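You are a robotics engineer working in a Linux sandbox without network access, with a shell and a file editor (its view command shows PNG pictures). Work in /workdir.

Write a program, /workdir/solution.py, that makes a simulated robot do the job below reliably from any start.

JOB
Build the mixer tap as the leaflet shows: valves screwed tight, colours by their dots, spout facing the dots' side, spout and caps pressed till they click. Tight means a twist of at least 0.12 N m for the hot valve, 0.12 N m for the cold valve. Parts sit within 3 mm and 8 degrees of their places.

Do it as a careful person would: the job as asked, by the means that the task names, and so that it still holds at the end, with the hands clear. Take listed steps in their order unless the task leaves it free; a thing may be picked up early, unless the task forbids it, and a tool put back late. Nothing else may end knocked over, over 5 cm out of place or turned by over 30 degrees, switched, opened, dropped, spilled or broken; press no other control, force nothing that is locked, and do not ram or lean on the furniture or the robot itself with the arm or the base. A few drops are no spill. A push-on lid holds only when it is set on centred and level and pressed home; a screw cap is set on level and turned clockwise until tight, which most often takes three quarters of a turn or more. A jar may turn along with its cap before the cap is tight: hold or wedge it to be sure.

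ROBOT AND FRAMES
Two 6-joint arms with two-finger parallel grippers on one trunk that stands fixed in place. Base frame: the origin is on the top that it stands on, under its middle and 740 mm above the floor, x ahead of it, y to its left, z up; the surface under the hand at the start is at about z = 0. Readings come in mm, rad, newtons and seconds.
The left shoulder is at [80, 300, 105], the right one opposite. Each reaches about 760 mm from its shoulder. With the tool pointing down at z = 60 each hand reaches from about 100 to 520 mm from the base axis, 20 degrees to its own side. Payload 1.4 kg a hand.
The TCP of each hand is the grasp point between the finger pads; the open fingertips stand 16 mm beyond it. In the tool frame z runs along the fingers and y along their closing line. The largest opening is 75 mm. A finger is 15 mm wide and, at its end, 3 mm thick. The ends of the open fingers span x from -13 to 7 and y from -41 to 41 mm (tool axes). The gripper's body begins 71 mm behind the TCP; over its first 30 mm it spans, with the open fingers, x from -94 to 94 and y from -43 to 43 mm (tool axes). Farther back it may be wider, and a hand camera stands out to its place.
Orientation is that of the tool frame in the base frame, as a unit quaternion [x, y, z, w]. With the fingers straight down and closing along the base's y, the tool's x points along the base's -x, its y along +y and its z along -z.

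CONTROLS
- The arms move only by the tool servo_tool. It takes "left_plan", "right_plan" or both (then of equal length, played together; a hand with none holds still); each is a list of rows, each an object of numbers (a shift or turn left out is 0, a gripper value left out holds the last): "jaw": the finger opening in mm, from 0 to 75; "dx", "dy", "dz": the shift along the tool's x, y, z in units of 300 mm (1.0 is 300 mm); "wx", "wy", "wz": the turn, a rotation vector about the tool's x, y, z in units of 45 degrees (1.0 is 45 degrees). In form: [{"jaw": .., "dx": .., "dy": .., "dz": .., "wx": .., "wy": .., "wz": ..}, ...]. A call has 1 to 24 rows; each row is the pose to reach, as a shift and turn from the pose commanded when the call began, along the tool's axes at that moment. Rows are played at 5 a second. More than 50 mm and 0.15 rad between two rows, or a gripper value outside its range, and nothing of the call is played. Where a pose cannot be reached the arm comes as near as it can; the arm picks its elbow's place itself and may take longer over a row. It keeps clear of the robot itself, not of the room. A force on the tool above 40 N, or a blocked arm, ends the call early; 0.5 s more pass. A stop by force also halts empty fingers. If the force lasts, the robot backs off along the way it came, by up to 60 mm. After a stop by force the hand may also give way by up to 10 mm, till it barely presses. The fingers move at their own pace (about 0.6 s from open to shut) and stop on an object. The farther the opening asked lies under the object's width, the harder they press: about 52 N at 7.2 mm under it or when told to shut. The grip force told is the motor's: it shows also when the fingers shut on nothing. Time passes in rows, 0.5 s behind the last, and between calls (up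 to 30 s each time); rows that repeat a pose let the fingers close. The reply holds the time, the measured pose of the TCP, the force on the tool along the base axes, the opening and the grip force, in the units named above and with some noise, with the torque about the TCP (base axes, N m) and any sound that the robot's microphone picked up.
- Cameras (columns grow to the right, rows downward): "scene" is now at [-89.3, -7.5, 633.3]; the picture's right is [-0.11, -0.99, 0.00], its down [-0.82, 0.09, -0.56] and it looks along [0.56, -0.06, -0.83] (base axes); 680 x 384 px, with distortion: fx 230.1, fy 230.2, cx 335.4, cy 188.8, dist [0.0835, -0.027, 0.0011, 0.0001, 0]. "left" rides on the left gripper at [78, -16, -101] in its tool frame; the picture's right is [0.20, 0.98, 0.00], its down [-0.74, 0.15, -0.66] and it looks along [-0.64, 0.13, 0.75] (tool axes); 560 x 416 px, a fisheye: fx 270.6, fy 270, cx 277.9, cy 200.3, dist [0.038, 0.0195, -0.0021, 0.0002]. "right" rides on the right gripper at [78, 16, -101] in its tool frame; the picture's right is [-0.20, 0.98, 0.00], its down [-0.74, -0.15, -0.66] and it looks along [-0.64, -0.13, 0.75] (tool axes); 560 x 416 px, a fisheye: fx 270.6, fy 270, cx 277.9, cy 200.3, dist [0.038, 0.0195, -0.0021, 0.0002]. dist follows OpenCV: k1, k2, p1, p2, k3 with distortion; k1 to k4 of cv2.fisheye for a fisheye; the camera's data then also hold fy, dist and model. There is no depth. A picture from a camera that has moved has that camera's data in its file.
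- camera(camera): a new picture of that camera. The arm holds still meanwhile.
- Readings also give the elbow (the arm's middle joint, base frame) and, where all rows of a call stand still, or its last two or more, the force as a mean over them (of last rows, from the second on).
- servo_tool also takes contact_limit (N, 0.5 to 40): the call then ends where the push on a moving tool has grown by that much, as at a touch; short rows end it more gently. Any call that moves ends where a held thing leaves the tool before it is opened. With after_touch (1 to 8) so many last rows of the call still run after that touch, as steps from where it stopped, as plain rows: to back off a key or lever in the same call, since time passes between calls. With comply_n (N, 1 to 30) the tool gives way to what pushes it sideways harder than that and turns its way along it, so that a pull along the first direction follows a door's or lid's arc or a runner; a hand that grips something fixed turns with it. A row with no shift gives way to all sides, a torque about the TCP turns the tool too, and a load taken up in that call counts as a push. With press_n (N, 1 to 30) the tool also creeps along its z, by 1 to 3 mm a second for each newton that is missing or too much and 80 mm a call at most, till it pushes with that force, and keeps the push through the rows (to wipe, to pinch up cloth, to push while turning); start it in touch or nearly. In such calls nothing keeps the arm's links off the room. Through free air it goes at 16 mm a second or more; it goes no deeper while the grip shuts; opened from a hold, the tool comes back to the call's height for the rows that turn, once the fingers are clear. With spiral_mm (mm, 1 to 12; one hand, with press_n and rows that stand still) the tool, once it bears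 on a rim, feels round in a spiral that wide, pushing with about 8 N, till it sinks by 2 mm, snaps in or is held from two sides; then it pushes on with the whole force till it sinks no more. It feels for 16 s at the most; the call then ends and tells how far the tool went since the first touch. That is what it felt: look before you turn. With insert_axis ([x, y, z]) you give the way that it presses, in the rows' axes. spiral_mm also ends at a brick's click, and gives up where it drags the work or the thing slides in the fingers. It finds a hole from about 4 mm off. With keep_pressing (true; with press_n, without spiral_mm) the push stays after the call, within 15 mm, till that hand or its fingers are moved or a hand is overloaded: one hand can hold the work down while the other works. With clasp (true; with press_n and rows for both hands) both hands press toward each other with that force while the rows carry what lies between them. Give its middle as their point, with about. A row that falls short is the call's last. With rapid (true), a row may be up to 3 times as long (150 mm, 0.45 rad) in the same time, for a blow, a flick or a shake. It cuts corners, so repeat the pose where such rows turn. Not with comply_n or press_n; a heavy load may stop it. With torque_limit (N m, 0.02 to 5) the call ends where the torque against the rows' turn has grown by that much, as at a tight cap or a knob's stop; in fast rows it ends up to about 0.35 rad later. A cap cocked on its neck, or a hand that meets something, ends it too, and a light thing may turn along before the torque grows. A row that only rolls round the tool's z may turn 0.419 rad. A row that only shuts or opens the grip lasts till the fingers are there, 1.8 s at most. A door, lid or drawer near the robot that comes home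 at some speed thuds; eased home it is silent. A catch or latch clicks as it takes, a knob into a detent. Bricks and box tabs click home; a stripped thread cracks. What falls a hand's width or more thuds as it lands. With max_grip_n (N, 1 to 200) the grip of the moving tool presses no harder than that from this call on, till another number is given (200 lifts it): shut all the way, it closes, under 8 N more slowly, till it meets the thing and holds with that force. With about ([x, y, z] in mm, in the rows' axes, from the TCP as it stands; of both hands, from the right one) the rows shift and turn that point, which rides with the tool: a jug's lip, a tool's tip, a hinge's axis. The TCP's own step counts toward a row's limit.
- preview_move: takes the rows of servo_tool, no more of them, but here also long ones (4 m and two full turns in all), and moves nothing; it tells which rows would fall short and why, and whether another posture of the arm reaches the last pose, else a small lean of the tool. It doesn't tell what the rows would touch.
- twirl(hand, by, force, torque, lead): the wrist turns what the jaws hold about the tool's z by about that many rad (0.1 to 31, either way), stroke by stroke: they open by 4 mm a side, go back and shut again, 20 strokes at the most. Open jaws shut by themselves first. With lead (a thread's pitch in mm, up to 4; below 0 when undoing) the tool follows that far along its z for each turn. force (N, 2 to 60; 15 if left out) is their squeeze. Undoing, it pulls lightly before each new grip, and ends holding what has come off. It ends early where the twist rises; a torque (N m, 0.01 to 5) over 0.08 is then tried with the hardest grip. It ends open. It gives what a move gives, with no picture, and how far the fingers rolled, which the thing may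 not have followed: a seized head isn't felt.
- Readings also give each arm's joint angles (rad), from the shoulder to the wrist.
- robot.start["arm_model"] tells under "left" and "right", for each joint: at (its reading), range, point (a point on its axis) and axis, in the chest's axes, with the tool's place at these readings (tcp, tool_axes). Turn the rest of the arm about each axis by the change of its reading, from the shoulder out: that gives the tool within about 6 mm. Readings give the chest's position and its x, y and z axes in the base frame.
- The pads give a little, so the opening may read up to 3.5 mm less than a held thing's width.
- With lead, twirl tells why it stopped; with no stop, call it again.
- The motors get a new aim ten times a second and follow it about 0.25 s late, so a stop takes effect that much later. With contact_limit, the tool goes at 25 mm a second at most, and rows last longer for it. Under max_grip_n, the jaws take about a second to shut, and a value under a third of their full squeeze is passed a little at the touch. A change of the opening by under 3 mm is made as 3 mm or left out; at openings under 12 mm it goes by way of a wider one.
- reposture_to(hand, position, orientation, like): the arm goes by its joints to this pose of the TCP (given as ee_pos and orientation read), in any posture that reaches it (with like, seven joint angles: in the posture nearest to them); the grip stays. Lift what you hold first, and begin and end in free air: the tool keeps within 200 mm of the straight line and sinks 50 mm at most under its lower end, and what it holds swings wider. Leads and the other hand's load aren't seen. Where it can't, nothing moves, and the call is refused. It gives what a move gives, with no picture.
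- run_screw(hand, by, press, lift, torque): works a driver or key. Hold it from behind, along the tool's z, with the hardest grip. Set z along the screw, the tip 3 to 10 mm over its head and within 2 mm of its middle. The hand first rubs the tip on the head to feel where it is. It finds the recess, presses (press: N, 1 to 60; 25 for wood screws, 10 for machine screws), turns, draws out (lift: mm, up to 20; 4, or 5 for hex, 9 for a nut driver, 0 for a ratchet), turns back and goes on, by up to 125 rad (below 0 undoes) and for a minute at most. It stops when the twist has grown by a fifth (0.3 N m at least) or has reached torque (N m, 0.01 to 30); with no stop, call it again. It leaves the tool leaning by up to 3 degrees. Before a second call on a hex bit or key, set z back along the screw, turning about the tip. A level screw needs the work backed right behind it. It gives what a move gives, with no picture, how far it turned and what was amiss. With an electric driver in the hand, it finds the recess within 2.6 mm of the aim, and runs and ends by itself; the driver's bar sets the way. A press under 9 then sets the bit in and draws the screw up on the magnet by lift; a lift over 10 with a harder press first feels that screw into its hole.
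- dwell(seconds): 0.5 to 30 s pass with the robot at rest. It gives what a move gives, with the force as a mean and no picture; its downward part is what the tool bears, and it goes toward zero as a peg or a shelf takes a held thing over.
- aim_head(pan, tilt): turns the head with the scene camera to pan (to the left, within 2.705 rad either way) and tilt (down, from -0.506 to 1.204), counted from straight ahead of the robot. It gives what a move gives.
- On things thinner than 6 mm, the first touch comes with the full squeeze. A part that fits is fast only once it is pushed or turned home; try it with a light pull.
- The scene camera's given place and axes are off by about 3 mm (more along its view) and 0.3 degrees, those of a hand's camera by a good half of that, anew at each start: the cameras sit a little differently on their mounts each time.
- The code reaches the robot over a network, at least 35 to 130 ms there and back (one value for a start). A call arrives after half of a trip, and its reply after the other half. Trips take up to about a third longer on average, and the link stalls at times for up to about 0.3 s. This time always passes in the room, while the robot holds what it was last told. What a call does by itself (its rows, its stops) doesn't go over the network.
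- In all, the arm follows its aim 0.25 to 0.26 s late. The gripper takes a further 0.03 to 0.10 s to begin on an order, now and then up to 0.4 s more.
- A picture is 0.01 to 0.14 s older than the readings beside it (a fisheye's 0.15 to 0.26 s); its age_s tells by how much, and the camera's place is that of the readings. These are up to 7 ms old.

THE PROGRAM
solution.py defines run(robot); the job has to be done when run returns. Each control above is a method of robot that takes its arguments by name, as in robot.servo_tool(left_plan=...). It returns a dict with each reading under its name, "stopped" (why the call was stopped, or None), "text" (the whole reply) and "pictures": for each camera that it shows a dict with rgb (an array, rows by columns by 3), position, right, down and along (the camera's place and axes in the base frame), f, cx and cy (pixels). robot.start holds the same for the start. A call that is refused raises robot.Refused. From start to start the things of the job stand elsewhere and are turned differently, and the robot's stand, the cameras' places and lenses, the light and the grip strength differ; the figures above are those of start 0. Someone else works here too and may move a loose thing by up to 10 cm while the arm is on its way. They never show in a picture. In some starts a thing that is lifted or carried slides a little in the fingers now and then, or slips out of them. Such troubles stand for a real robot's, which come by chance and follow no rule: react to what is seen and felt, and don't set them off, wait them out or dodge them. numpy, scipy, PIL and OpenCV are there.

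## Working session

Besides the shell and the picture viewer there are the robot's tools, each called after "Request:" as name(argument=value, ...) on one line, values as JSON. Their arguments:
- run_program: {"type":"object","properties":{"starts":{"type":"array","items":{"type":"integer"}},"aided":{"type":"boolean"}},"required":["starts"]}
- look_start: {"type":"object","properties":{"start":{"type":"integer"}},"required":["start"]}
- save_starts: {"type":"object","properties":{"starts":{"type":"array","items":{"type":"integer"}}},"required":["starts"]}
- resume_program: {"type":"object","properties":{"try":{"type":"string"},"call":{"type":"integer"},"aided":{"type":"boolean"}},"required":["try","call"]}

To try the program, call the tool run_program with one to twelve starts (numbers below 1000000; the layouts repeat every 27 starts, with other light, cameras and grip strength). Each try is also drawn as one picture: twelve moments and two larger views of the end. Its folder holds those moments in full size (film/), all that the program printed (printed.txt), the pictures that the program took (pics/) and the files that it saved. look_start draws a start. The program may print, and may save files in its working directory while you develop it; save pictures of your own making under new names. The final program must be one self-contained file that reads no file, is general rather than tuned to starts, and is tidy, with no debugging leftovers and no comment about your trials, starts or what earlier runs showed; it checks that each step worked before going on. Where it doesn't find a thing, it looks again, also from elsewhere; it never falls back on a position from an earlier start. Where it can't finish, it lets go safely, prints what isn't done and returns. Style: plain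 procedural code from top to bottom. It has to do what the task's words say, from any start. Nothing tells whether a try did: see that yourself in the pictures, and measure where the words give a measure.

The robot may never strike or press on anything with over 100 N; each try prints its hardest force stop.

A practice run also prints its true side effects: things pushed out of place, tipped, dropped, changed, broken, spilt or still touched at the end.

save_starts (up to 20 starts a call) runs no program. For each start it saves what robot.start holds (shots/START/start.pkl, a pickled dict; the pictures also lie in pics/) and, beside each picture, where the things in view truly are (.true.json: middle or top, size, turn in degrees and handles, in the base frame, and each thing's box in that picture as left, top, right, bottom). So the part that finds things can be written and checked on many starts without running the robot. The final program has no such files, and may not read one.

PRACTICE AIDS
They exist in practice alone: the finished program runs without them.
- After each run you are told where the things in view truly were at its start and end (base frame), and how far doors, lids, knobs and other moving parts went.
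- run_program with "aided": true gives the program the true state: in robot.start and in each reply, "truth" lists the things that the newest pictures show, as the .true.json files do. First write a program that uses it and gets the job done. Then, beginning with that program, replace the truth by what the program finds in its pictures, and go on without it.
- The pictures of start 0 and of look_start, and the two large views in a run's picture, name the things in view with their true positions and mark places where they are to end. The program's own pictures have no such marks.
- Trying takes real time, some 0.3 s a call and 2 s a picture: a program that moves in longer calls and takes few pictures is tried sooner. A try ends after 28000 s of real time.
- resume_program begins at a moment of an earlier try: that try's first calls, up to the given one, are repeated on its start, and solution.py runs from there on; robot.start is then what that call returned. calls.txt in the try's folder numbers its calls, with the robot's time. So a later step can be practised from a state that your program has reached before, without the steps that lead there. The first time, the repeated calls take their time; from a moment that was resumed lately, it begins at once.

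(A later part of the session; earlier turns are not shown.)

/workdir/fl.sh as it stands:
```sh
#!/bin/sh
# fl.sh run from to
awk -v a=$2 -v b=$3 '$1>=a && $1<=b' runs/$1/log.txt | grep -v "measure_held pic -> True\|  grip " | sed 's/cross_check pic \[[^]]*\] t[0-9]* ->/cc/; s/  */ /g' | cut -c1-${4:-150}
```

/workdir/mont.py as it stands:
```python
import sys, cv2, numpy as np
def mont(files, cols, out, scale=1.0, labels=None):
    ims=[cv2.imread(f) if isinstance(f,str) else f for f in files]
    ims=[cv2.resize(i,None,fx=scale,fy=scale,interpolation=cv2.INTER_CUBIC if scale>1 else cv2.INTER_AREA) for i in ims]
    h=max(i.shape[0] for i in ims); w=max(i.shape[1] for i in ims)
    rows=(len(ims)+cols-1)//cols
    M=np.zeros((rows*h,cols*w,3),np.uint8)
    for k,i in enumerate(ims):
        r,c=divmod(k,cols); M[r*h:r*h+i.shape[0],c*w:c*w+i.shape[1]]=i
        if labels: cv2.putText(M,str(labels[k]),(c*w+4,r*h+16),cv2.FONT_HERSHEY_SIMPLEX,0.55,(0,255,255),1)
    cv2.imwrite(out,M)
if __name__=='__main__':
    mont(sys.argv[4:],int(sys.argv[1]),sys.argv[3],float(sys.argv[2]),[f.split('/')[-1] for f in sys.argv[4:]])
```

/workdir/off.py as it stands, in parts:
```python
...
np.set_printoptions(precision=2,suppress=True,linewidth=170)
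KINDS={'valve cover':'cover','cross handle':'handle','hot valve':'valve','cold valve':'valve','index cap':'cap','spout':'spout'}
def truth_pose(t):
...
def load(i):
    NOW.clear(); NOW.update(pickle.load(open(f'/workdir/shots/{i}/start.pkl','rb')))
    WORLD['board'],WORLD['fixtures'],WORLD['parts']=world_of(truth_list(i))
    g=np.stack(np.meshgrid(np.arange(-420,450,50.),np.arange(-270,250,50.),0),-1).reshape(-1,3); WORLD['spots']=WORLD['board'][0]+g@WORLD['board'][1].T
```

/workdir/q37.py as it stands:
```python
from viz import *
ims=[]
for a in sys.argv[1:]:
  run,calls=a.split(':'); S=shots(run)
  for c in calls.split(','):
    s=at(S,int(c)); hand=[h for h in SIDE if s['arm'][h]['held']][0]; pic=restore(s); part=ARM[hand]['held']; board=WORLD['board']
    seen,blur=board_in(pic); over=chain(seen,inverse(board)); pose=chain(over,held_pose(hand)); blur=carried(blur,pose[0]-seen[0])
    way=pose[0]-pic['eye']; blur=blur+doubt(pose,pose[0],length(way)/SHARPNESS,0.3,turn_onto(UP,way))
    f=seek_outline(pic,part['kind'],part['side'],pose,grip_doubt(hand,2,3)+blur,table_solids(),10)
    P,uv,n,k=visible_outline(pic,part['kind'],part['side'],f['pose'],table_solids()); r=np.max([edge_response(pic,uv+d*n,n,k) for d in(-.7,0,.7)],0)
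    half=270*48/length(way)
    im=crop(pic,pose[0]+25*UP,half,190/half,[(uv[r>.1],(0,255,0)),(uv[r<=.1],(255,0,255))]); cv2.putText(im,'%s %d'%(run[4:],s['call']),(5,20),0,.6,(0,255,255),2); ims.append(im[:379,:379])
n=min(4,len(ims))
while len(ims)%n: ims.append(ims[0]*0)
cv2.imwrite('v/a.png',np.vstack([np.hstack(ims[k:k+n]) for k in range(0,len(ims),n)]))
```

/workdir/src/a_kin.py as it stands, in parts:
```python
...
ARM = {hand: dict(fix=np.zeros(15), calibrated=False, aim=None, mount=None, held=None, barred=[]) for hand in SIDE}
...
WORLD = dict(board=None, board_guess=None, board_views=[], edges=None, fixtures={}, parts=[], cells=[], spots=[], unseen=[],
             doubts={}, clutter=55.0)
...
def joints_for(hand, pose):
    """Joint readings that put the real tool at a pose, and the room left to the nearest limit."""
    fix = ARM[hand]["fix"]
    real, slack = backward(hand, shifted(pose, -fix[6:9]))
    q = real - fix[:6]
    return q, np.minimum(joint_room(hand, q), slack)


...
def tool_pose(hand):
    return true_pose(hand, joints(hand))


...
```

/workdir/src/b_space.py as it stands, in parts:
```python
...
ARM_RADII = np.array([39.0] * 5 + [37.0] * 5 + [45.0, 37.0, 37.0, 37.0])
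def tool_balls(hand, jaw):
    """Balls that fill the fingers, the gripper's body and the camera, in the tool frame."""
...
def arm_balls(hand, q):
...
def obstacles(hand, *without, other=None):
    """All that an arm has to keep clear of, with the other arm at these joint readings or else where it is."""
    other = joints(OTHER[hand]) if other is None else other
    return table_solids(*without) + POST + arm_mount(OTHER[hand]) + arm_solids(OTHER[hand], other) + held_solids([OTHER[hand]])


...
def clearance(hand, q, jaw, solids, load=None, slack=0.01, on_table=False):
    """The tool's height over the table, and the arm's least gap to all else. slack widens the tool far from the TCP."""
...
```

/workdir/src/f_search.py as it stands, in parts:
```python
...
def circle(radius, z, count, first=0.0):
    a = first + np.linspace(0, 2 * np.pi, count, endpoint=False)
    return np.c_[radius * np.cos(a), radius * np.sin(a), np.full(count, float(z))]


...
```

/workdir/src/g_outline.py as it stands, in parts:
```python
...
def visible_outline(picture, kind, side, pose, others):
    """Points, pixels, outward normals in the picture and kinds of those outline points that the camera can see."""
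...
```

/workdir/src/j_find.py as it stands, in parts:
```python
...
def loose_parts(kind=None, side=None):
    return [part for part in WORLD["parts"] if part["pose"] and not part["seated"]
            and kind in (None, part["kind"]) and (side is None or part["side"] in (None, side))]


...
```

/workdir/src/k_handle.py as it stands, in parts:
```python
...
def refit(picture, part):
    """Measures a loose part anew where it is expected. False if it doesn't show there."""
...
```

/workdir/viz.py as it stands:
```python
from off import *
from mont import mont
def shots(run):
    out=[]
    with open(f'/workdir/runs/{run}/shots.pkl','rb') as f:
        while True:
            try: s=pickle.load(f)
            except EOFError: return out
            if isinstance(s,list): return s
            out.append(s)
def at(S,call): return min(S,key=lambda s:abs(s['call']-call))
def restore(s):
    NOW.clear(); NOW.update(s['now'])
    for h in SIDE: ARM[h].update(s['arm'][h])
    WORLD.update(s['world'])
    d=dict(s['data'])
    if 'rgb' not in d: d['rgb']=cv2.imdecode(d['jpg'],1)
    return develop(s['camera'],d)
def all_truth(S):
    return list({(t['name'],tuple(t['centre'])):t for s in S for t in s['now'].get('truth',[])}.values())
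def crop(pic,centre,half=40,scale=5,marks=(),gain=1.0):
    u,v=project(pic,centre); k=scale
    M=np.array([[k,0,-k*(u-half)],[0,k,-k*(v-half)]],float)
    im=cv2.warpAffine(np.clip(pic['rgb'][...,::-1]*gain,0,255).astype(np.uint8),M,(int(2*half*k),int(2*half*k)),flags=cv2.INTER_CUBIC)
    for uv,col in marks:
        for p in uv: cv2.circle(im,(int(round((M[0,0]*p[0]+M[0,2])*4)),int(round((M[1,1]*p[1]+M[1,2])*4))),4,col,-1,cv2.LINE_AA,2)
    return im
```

```bash
cd /workdir; for f in runs/0[234]*/log.txt; do awk -v f=$f '/ mount /&&!/->/{m=$3" "$4} /held thing left/{print f,$1,m}' $f; done | sed 's/runs.//; s/.log.txt//' | tr '\n' ';'; echo; ls -d runs/0[34]* | wc -l; ./fl.sh 044_start11 385 410 170;  ./fl.sh 044_start11 548 575 170
```

```text
033_start3 285 valve cold;043_start4 231 valve cold;044_start11 397 handle cold;044_start11 560 spout None;044_start12 486 cover hot;044_start13 277 cover hot;
52
 386 refit pic handle [286.2 316.6 -0.7] t0 -> True 
 386 pick_up -> False 
 386 plan_for [ handle [301.3 330.2 0.9] t0] cold -> [ handle [301.3 330.2 0.9] t0, plan left w57 j75 s-0.1 tool [294.5 328.1 20.1] lean 20] 
 386 pick_up handle [301.3 330.2 0.9] t0 plan left w57 j75 s-0.1 tool [294.5 328.1 20.1] lean 20
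 388 refit pic handle [301.3 330.2 0.9] t0 -> True 
 395 lower left [299.1 330.5 18.7] t160 6 [-0.3 -0.1 0.9] 8 -> True at [300.2 330. 18.7] F [ 3.6 -1.5 0.2] w 74.9
 397 STOP stopped in row 6 (left hand): the held thing left the tool; the commanded pose is now the measured one 
 398 pick_up -> False 
 400 look_at [305.4 356.3 0. ] 240 330 -> pic 
 400 plan_for [ handle [304.1 330.4 -0.3] t0] cold -> [ handle [304.1 330.4 -0.3] t0, plan left w57 j75 s-0.2 tool [302.1 337.2 18.9] lean 19] 
 400 pick_up handle [304.1 330.4 -0.3] t0 plan left w57 j75 s-0.2 tool [302.1 337.2 18.9] lean 19
 403 refit pic handle [304.1 330.4 -0.3] t0 -> True 
 410 lower left [301.5 336.3 17.8] t160 6 [-0.1 0.3 0.9] 8 -> True at [302.3 336.5 17.6] F [0.4 0.4 1.6] w 74.9
 549 refit pic spout [291.6 -64.8 7. ] t0 -> True 
 555 lower right [290.9 -72.3 73.1] t120 6 [ 0.2 -0.8 0.5] 8 -> True at [290.5 -72.6 72.2] F [2.1 0.1 0.4] w 43.9
 559 measure_held -> True shift [-0.9 0.2 1.3] turn [ 0.4 -0.7 0.5]
 559 pick_up -> True 
 559 put_in_place right None False
 559 feed right [ 0. 0. 43.] t0
 560 STOP stopped in row 4 (right hand): the held thing left the tool; the commanded pose is now the measured one 
 560 feed -> False 
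 560 feed right [ 0. 0. 43.] t0
 562 feed -> False 
 562 put_in_place -> False 
 567 look_at [376.1 144.2 0. ] 240 330 -> pic 
 569 look_at [340.7 108.8 0. ] 240 330 -> pic 
 571 look_at [411.4 179.5 0. ] 240 330 -> pic 
 574 look_at [234.7 214.9 0. ] 240 330 -> pic 
```

```bash
cd /workdir; ./fl.sh 044_start10 425 530 170 | grep -v "lower\|nudge" | head -50
```

```text
 427 observe own -> sd 1.1 b0.6 foot [ 74.4 -0.2 119.1] t0.2 y74.9 [ 75.9 -2.5 133. ] y83 t1
 451 observe own -> sd 1.3 b0.4 foot [75.1 -1. 71.1] t1.9 y75.2 [76.6 -3.2 84. ] y82 t9
 454 observe own -> sd 1.7 b0.6 foot [ 79.2 -0.7 120.6] t8.8 y74.8 [ 78.7 -2.5 134. ] y81 t10
 479 observe own -> sd 1.5 b0.5 foot [77.2 -0.4 72.9] t0.6 y74.8 [78. -3.2 86. ] y77 t4
 482 observe own -> sd 1.9 b0.7 foot [ 72. 2.3 111.5] t3.5 y74.6 [ 82.3 -1.8 134. ] y77 t5
 484 observe own -> sd 1.5 b0.9 foot [ 75. -0.2 118.4] t0.6 y74.9 [ 87.2 -4. 140. ] y78 t2
 504 observe own -> sd 2.3 b0.6 foot [67.3 -0.6 93.2] t0.5 y74.3 [ 80.8 -7.5 108. ] y78 t1
 507 observe own -> sd 2.1 b0.8 foot [ 73.5 1.2 120.7] t0.4 y74.1 [ 84.4 -5.4 136. ] y78 t3
 524 observe own -> sd 1.9 b0.5 foot [65.9 -0.7 93.1] t0.4 y74.8 [ 78.7 -8.2 108. ] y79 t1
 527 observe own -> sd 1.5 b0.8 foot [ 70.4 -0.3 120.6] t1.7 y75.4 [ 83.7 -7.5 136. ] y80 t3
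 530 observe own -> sd 1.3 b0.8 foot [ 78.1 0.3 118.5] t0.4 y74.7 [ 90.7 -6.1 134. ] y79 t1
```

```bash
cd /workdir; ./fl.sh 044_start10 415 482 170 | grep  "lower\|plan_for\|measure" | head; ./fl.sh 044_start10 1030 1130 150 | grep -v "nudge\|refit\|look_at" | head -30; ./fl.sh 044_start2 425 600 150 | grep  "observe\|plan_for" | head -20; python3 q37.py 044_start10:427,451,482,504
```

```text
 415 lower right [ 87.9 144.3 18. ] t142 6 [ 0.2 -0.6 0.8] 8 -> True at [ 88.8 145.2 17.7] F [-0.1 -0.4 1.6] w 55.1
 419 measure_held -> True shift [-0.4 0.4 -0.1] turn [ 0.1 0.6 -0.4]
 432 lower right [198.5 51.5 127.9] t141 -> True at [198.1 51.2 126.2] F [-0.1 1.8 1. ] w 35.9
 448 lower right [198.4 51.7 76.9] t141 3 -> False at [197.8 52. 84.3] F [-4.3 -5.2 13.4] w 35.9
 459 lower right [197. 52. 125.2] t132 -> True at [197.2 51.7 125.1] F [0.2 1. 0.4] w 35.9
 476 lower right [197. 52.2 74.2] t132 3 -> False at [198.2 52.1 80.8] F [-6.2 -9.3 14.3] w 35.6
1041 lower right [190.4 44.4 73.2] t125 3 -> False at [196.8 50.6 73.6] F [-1.9 -6.8 10.6] w 35.4
1044 observe own -> sd 1.6 b0.5 foot [66.1 1.4 68.3] t1.8 y89.5 [78. -3.2 83. ] y91 t4
1046 feed -> False 
1046 put_in_place -> False 
1047 put_down right [268.5 -39.1 0. ] t0
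1051 measure_held -> True shift [0.7 0. 0.7] turn [-0. 0.4 0.1]
1055 lower right [257. -32.5 22.7] t142 -> True at [257.4 -33.6 22.3] F [-0.1 2.1 -0.5] w 35.4
1057 put_down -> True 
1057 inspect cover [268.5 -39.1 0. ] t0
1059 inspect -> None 
1059 plan_for [ cover [264.9 -34.6 -0.3] t0] cold -> [ cover [264.9 -34.6 -0.3] t0, plan left w37 j55 s-0.3 tool [270.7 -28.8 18.9] lean 20] 
1059 pick_up cover [264.9 -34.6 -0.3] t0 plan left w37 j55 s-0.3 tool [270.7 -28.8 18.9] lean 20
1069 lower left [272.4 -31.2 21.6] t160 6 [0.2 0.2 0.9] 8 -> True at [271.9 -31.2 22.2] F [1.1 0.8 0.6] w 54.6
1073 measure_held -> True shift [-0.2 -0.9 0.5] turn [ 0.1 -0.7 0.2]
1073 pick_up -> True 
1073 put_in_place left cold False
1073 feed left [75. 0. 62.] t0
1077 observe own -> sd 1.1 b0.4 foot [ 72.3 -2.3 122.2] t1.5 y60.4 [ 75.9 -3.9 135. ] y50 t1
1081 observe own -> sd 0.9 b0.4 foot [ 75.9 0.4 119.3] t0.1 y59.9 [ 80.1 -1.1 132. ] y49 t1
1085 lower left [205.1 65.3 132.1] t161 -> True at [205.5 65.3 132.1] F [ 0.2 -0.4 0.8] w 35.6
1105 lower left [204.5 65. 81.1] t161 3 -> True at [205.3 65.6 80.8] F [-1.6 3.8 11.7] w 35.6
1108 observe own -> sd 1.0 b0.3 foot [74.3 -1. 63.9] t0.6 y60.0 [76.6 -3.2 78. ] y47 t0
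1108 feed -> True 
1111 off_seat pic cover [205.4 59.9 62. ] t0 -> [-0.93, 0.005, 5.0] 
1111 put_in_place -> True 
1111 mount -> True 
1111 parts [' spout [ 222.9 -136.7 7. ] t0', 'hot cap [71.7 83.2 0.3] t0', 'cold cap [409.6 312.7 -0.7] t0', ' handle [301.1 480.3 -0.1] t0', ' handle
1111 mount handle hot
1111 plan_for [ handle [301.1 480.3 -0.1] t0, handle [ 149.6 -245.1 -0.3] t0] hot -> [ handle [301.1 480.3 -0.1] t0, plan left w57 j75 s-0.2 tool [294
1111 pick_up handle [301.1 480.3 -0.1] t0 plan left w57 j75 s-0.2 tool [294.2 481.5 19.2] lean 19
 426 observe own -> sd 1.2 b0.3 foot [-77.2 -2.2 124.6] t0.7 y105.6 [-74.5 -1.1 138. ] y-107 t1
 428 observe own -> sd 0.9 b0.3 foot [-74.4 0.2 119.3] t0.3 y104.8 [-72.4 1. 133. ] y-107 t0
 455 observe own -> sd 1.0 b0.2 foot [-74.9 -0.6 65.1] t0.7 y104.9 [-72.4 1. 79. ] y-107 t0
 458 observe own -> sd 0.9 b0.3 foot [-75.2 -0.4 121.7] t0.5 y104.7 [-72.4 1. 135. ] y-107 t0
 488 observe own -> sd 1.0 b0.2 foot [-75.3 -1.3 65. ] t1.4 y105.0 [-73.1 0.3 79. ] y-107 t1
 491 plan_for [ cover [205.4 346.2 -0.5] t1] cold -> [ cover [205.4 346.2 -0.5] t1, plan left w37 j55 s-0.3 tool [201.2 339.1 18.7] lean 20] 
 508 observe own -> sd 1.2 b0.3 foot [ 74.2 1.2 122.2] t0.5 y75.1 [ 76.8 1.8 136. ] y61 t2
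 536 observe own -> sd 1.1 b0.3 foot [75.5 0.1 65.3] t0.2 y75.1 [77.5 1.1 79. ] y61 t1
 539 observe own -> sd 0.9 b0.3 foot [ 76.3 -0.1 120.4] t0.3 y75.0 [ 78.2 0.4 134. ] y61 t1
 568 observe own -> sd 1.0 b0.3 foot [75.5 -1.5 65.7] t0.5 y75.0 [76.8 -1.1 79. ] y61 t0
 571 observe own -> sd 0.9 b0.3 foot [ 75.6 -1.8 121.4] t0.5 y74.9 [ 77.5 -0.4 135. ] y61 t0
```

View /workdir/v/a.png

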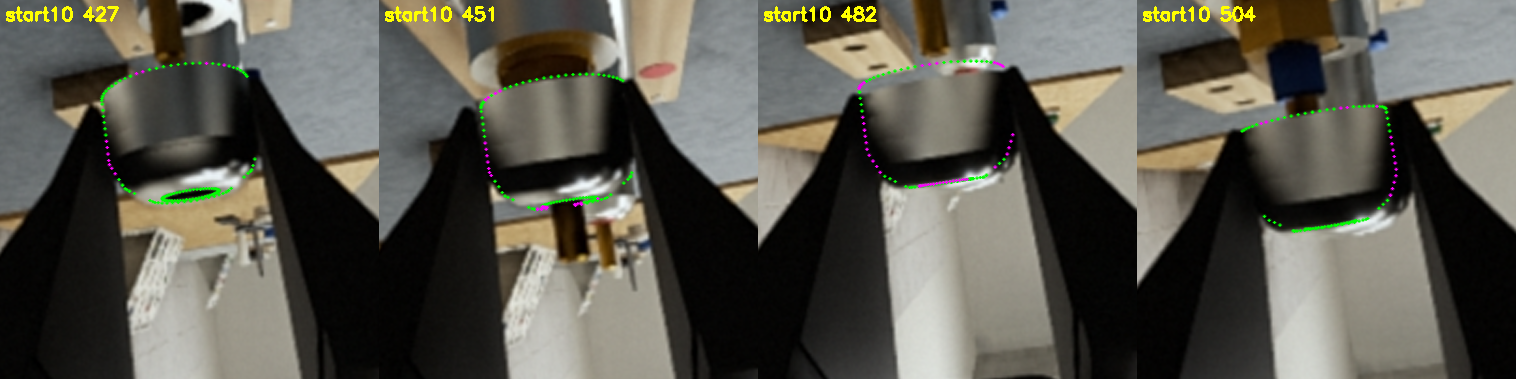

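```bash
cd /workdir; ./fl.sh 044_start10 1150 1262 170 | grep -v "lower\|look_at\|inspect\|PRESS\|parts\| pick_up handle\| drag handle" | head -32;  ./fl.sh 044_start8 378 425 170 | grep -v "look_at\|inspect\|parts\| pick_up cover\| drag cover" | head -24
```

```text
1151 observe own -> sd 1.1 b0.3 foot [-75.1 0.4 89.3] t1.1 y-179.6 [-72.6 -1.9 99. ] y-92 t1
1152 observe oth -> sd 0.6 b0.9 foot [-75.1 0.5 89.2] t1.2 y-179.7 [-72.6 -1.9 99. ] y-92 t1
1152 feed -> True 
1157 off_seat pic handle [311. 166.4 88.5] t0 -> [-0.34, -0.021, 0.4] 
1157 put_in_place -> True 
1157 mount -> True 
1157 mount handle cold
1157 plan_for [ handle [ 149.6 -245.1 -0.3] t0] cold -> [ handle [ 149.6 -245.1 -0.3] t0, plan left w30 j48 s-2.5 tool [ 159. -238.6 17.8] lean 38] 
1160 refit pic handle [ 149.6 -245.1 -0.3] t0 -> False 
1160 pick_up -> False 
1165 plan_for [ handle [ 148.2 -245. -0.3] t1] cold -> [ handle [ 148.2 -245. -0.3] t1, plan left w30 j48 s-2.4 tool [ 157.6 -238.3 17.9] lean 38] 
1170 refit pic handle [ 148.2 -245. -0.3] t1 -> False 
1170 pick_up -> False 
1175 plan_for [ handle [ 149.8 -244.7 -0.3] t0] cold -> [ handle [ 149.8 -244.7 -0.3] t0, plan left drag s2.9 g1.6 tool [ 150.6 -238.9 31.6] lean 25 y_z -0.39 shift [ 43.
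1180 refit pic handle [ 149.8 -244.7 -0.3] t0 -> True 
1182 drag -> None 
1187 plan_for [ handle [ 148.7 -244.5 0. ] t0] cold -> [ handle [ 148.7 -244.5 0. ] t0, plan left drag s2.9 g1.7 tool [ 146.4 -237.8 31.7] lean 25 y_z -0.44 shift [ 43.5 
1192 refit pic handle [ 148.7 -244.5 0. ] t0 -> True 
1194 drag -> None 
1199 plan_for [ handle [ 148.7 -244.6 -0.4] t0] cold -> [ handle [ 148.7 -244.6 -0.4] t0, plan left drag s2.9 g1.7 tool [ 149.6 -238.2 31.3] lean 25 y_z -0.42 shift [ 43.
1204 refit pic handle [ 148.7 -244.6 -0.4] t0 -> True 
1206 drag -> None 
1211 plan_for [ handle [ 149.6 -244.3 -0.3] t1] cold -> [ handle [ 149.6 -244.3 -0.3] t1, plan left w30 j48 s-2.4 tool [ 159. -237.6 17.9] lean 38] 
1216 refit pic handle [ 149.6 -244.3 -0.3] t1 -> False 
1216 pick_up -> False 
1221 plan_for [ handle [ 148.7 -244.8 -0.2] t0] cold -> [ handle [ 148.7 -244.8 -0.2] t0, plan left w30 j48 s-2.5 tool [ 158.1 -238.3 18. ] lean 38] 
1226 refit pic handle [ 148.7 -244.8 -0.2] t0 -> False 
1226 pick_up -> False 
1231 plan_for [ handle [ 148.8 -243.8 -0.1] t0] cold -> [ handle [ 148.8 -243.8 -0.1] t0, plan left drag s2.9 g1.7 tool [ 149.2 -238.6 32.2] lean 23 y_z -0.34 shift [ 43.
1236 refit pic handle [ 148.8 -243.8 -0.1] t0 -> True 
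1238 drag -> None 
1243 plan_for [ handle [ 149.3 -244.5 -0.1] t0] cold -> [ handle [ 149.3 -244.5 -0.1] t0, plan left w30 j48 s-2.4 tool [ 158.8 -237.9 18.1] lean 38] 
 380 plan_for [ cover [ 753.4 -273.4 -0.1] t0] cold -> [ cover [ 753.4 -273.4 -0.1] t0, plan right drag s-0.0 g0.8 tool [ 740.3 -277.3 35.4] lean 65 y_z 0.73 shift [-84.9
 383 refit pic cover [ 753.4 -273.4 -0.1] t0 -> True 
 388 lower right [ 738.4 -282.2 38. ] t115 -> True at [ 737.8 -281.3 37.3] F [0.6 0.1 0.1] w 0.0
 389 PRESS 4 at [ 742.2 -282. 35.4] F [-4.3 0.5 3.1] w 0.0 []
 390 PRESS 4 at [ 734.7 -292.4 34.3] F [1.7 1.2 3.5] w 0.0 []
 391 PRESS 4 at [ 723.2 -310. 34. ] F [4.9 1.2 6.7] w 0.0 ['the right wrist leant on something, up to 24 N']
 392 STOP stopped in row 8 (right hand): the arm was blocked (hand on something outside); the commanded pose is now the measured one 
 392 PRESS 4 at [ 709.1 -320.5 27.1] F [-8.9 1.1 2. ] w 0.0 ['the right wrist leant on something, up to 26 N', 'stops so far: 1', 'stopped in row 8 (right hand): the arm 
 394 drag -> None 
 397 plan_for [ cover [ 748.9 -283.7 -0.3] t0] cold -> [ cover [ 748.9 -283.7 -0.3] t0, plan right drag s0.6 g1.0 tool [ 736.4 -286.8 36.2] lean 60 y_z 0.72 shift [-84.9 
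 400 refit pic cover [ 748.9 -283.7 -0.3] t0 -> True 
 404 lower right [ 734.5 -289.5 38.9] t120 -> True at [ 734.6 -289.8 38.5] F [-3. 0.6 0.4] w 0.0
 405 PRESS 4 at [ 739.5 -289.8 35. ] F [-0.8 0.5 4.1] w 0.0 ['stops so far: 1']
 406 PRESS 4 at [ 732.7 -299.2 33.9] F [4.4 1.7 3.5] w 0.0 ['stops so far: 1']
 407 PRESS 4 at [ 721.5 -313. 33.4] F [7.9 0.7 3.2] w 0.0 ['stops so far: 1']
 408 PRESS 4 at [ 708.7 -327.2 32.4] F [4.8 1.9 6.5] w 0.0 ['stops so far: 1']
 409 PRESS 4 at [ 694.9 -341.5 31.9] F [4.1 3.1 6.1] w 0.0 ['stops so far: 1']
 410 STOP stopped in row 8 (right hand): the force on the tool passed its limit at 40 N (the readings are from after the stop); the commanded pose is now the measured one
 410 PRESS 4 at [ 692.5 -359.3 39.4] F [5.4 0.1 2. ] w 0.0 ['stops so far: 2, the hardest at 40 N', 'stopped in row 8 (right hand): the force on the tool passed its limit
 412 drag -> None 
```

```bash
cd /workdir; python3 - <<'F'
from viz import *
S=shots('044_start8'); s=at(S,383); pic=restore(s); h='right'
print({k:v[0].round() for k,v in WORLD['fixtures'].items()})
T=tool_pose(h); print(T[0],np.degrees(ARM[h]['fix'][:6]))
for p in ([737.8,-281.3,37.3],[723.2,-310,34],[709.1,-320.5,27.1]):
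    q,room=joints_for(h,(np.array(p),T[1])); tool,arm=arm_balls(h,q); b=tool_balls(h,0); P=tool[0]+b[:,:3]@tool[1].T
    print(q,room,clearance(h,q,0,obstacles(h,*loose_parts('cover'))),'arm z gap',(arm[:,2]-ARM_RADII).round()[8:],'tool',(P[:,2]-b[:,3])[72:].round())
print([(t['name'],t['centre']) for t in all_truth(S[:S.index(s)+1][-3:])])
ims=[pic['rgb'][...,::-1]]
S=shots('044_start10')
for c in (1160,1180):
    s=at(S,c); pic=restore(s); im=pic['rgb'][...,::-1].copy(); im[pic['open']==0,2]=120
    part=loose_parts('handle')[0]; P,uv,n,k=visible_outline(pic,'handle',None,part['pose'],[])
    for u in uv: cv2.circle(im,tuple(int(x) for x in u),0,(0,255,0),-1)
    ims.append(im); print(part['pose'][0],refit(pic,part),part['pose'][0],[(t['centre']) for t in s['now']['truth'] if t['name']=='cross handle'],np.degrees(ARM['left']['fix'][:6]))
cv2.imwrite('v/a.png',np.hstack(ims))
F
```

```text
{'board': array([ 384., -240.,    0.]), 'leaflet': array([590.,  -5.,   0.]), 'wall': array([715.,  98.,   0.]), 'wall 2': array([-127.,  274.,    0.]), 'wall 3': array([ 878., -731.,    0.]), 'stand': array([ 632., -275.,   -0.]), 'block': array([270.,   2.,   0.])}
[ 739.26 -276.24   61.99] [-0.82 -0.07 -0.67 -3.61 -2.45 -3.69]
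[-0.04  1.06  1.04 -0.01  1.48  0.94] 0.3533445198510848 [[26.5   8.91]] arm z gap [170. 149. 119. 112. 144. 165.] tool [114. 133.  62.  81. 100. 119.  47.  66.  85. 104.  32.  51.  70.  89.  72.  83.  94. 104. 106.  31.  53.  60.  67.  74.  81.  88.]
[-0.09  1.01  1.16 -0.07  1.43  0.91] 0.4119267364801132 [[23.2   1.15]] arm z gap [173. 148. 116. 109. 141. 162.] tool [110. 129.  59.  78.  97. 116.  44.  63.  82. 101.  29.  48.  67.  86.  69.  80.  91. 101. 103.  28.  50.  57.  64.  71.  78.  85.]
[-0.12  0.96  1.27 -0.14  1.41  0.9 ] 0.4681705397561399 [[16.3  -3.86]] arm z gap [172. 144. 109. 102. 134. 155.] tool [103. 122.  52.  71.  90. 109.  37.  56.  75.  94.  22.  41.  60.  79.  62.  73.  84.  94.  96.  21.  43.  50.  57.  64.  71.  78.]
[('valve cover', [328.0, -187.0, 75.0]), ('cross handle', [114.0, -18.0, 9.0]), ('valve cover', [745.0, -275.0, 13.0]), ('cross handle', [336.0, -363.0, 9.0]), ('hot valve', [329.0, -187.0, 77.0]), ('index cap', [534.0, -511.0, 6.0]), ('cold valve', [435.0, -293.0, 77.0]), ('index cap', [139.0, -81.0, 6.0]), ('spout', [350.0, -273.0, 123.0]), ('tap leaflet', [593.0, -11.0, 133.0]), ('valve cover', [748.0, -277.0, 13.0])]
[ 149.58 -245.12   -0.34] False [ 149.58 -245.12   -0.34] [[308.0, 166.0, 97.0], [149.0, -245.0, 9.0]] [-0.12 -0.1  -0.6   2.83  1.58 -2.73]
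[ 149.76 -244.74   -0.32] True [ 162.87 -254.41   -0.03] [[308.0, 166.0, 97.0], [149.0, -245.0, 9.0]] [-0.12 -0.1  -0.6   2.83  1.58 -2.73]
```

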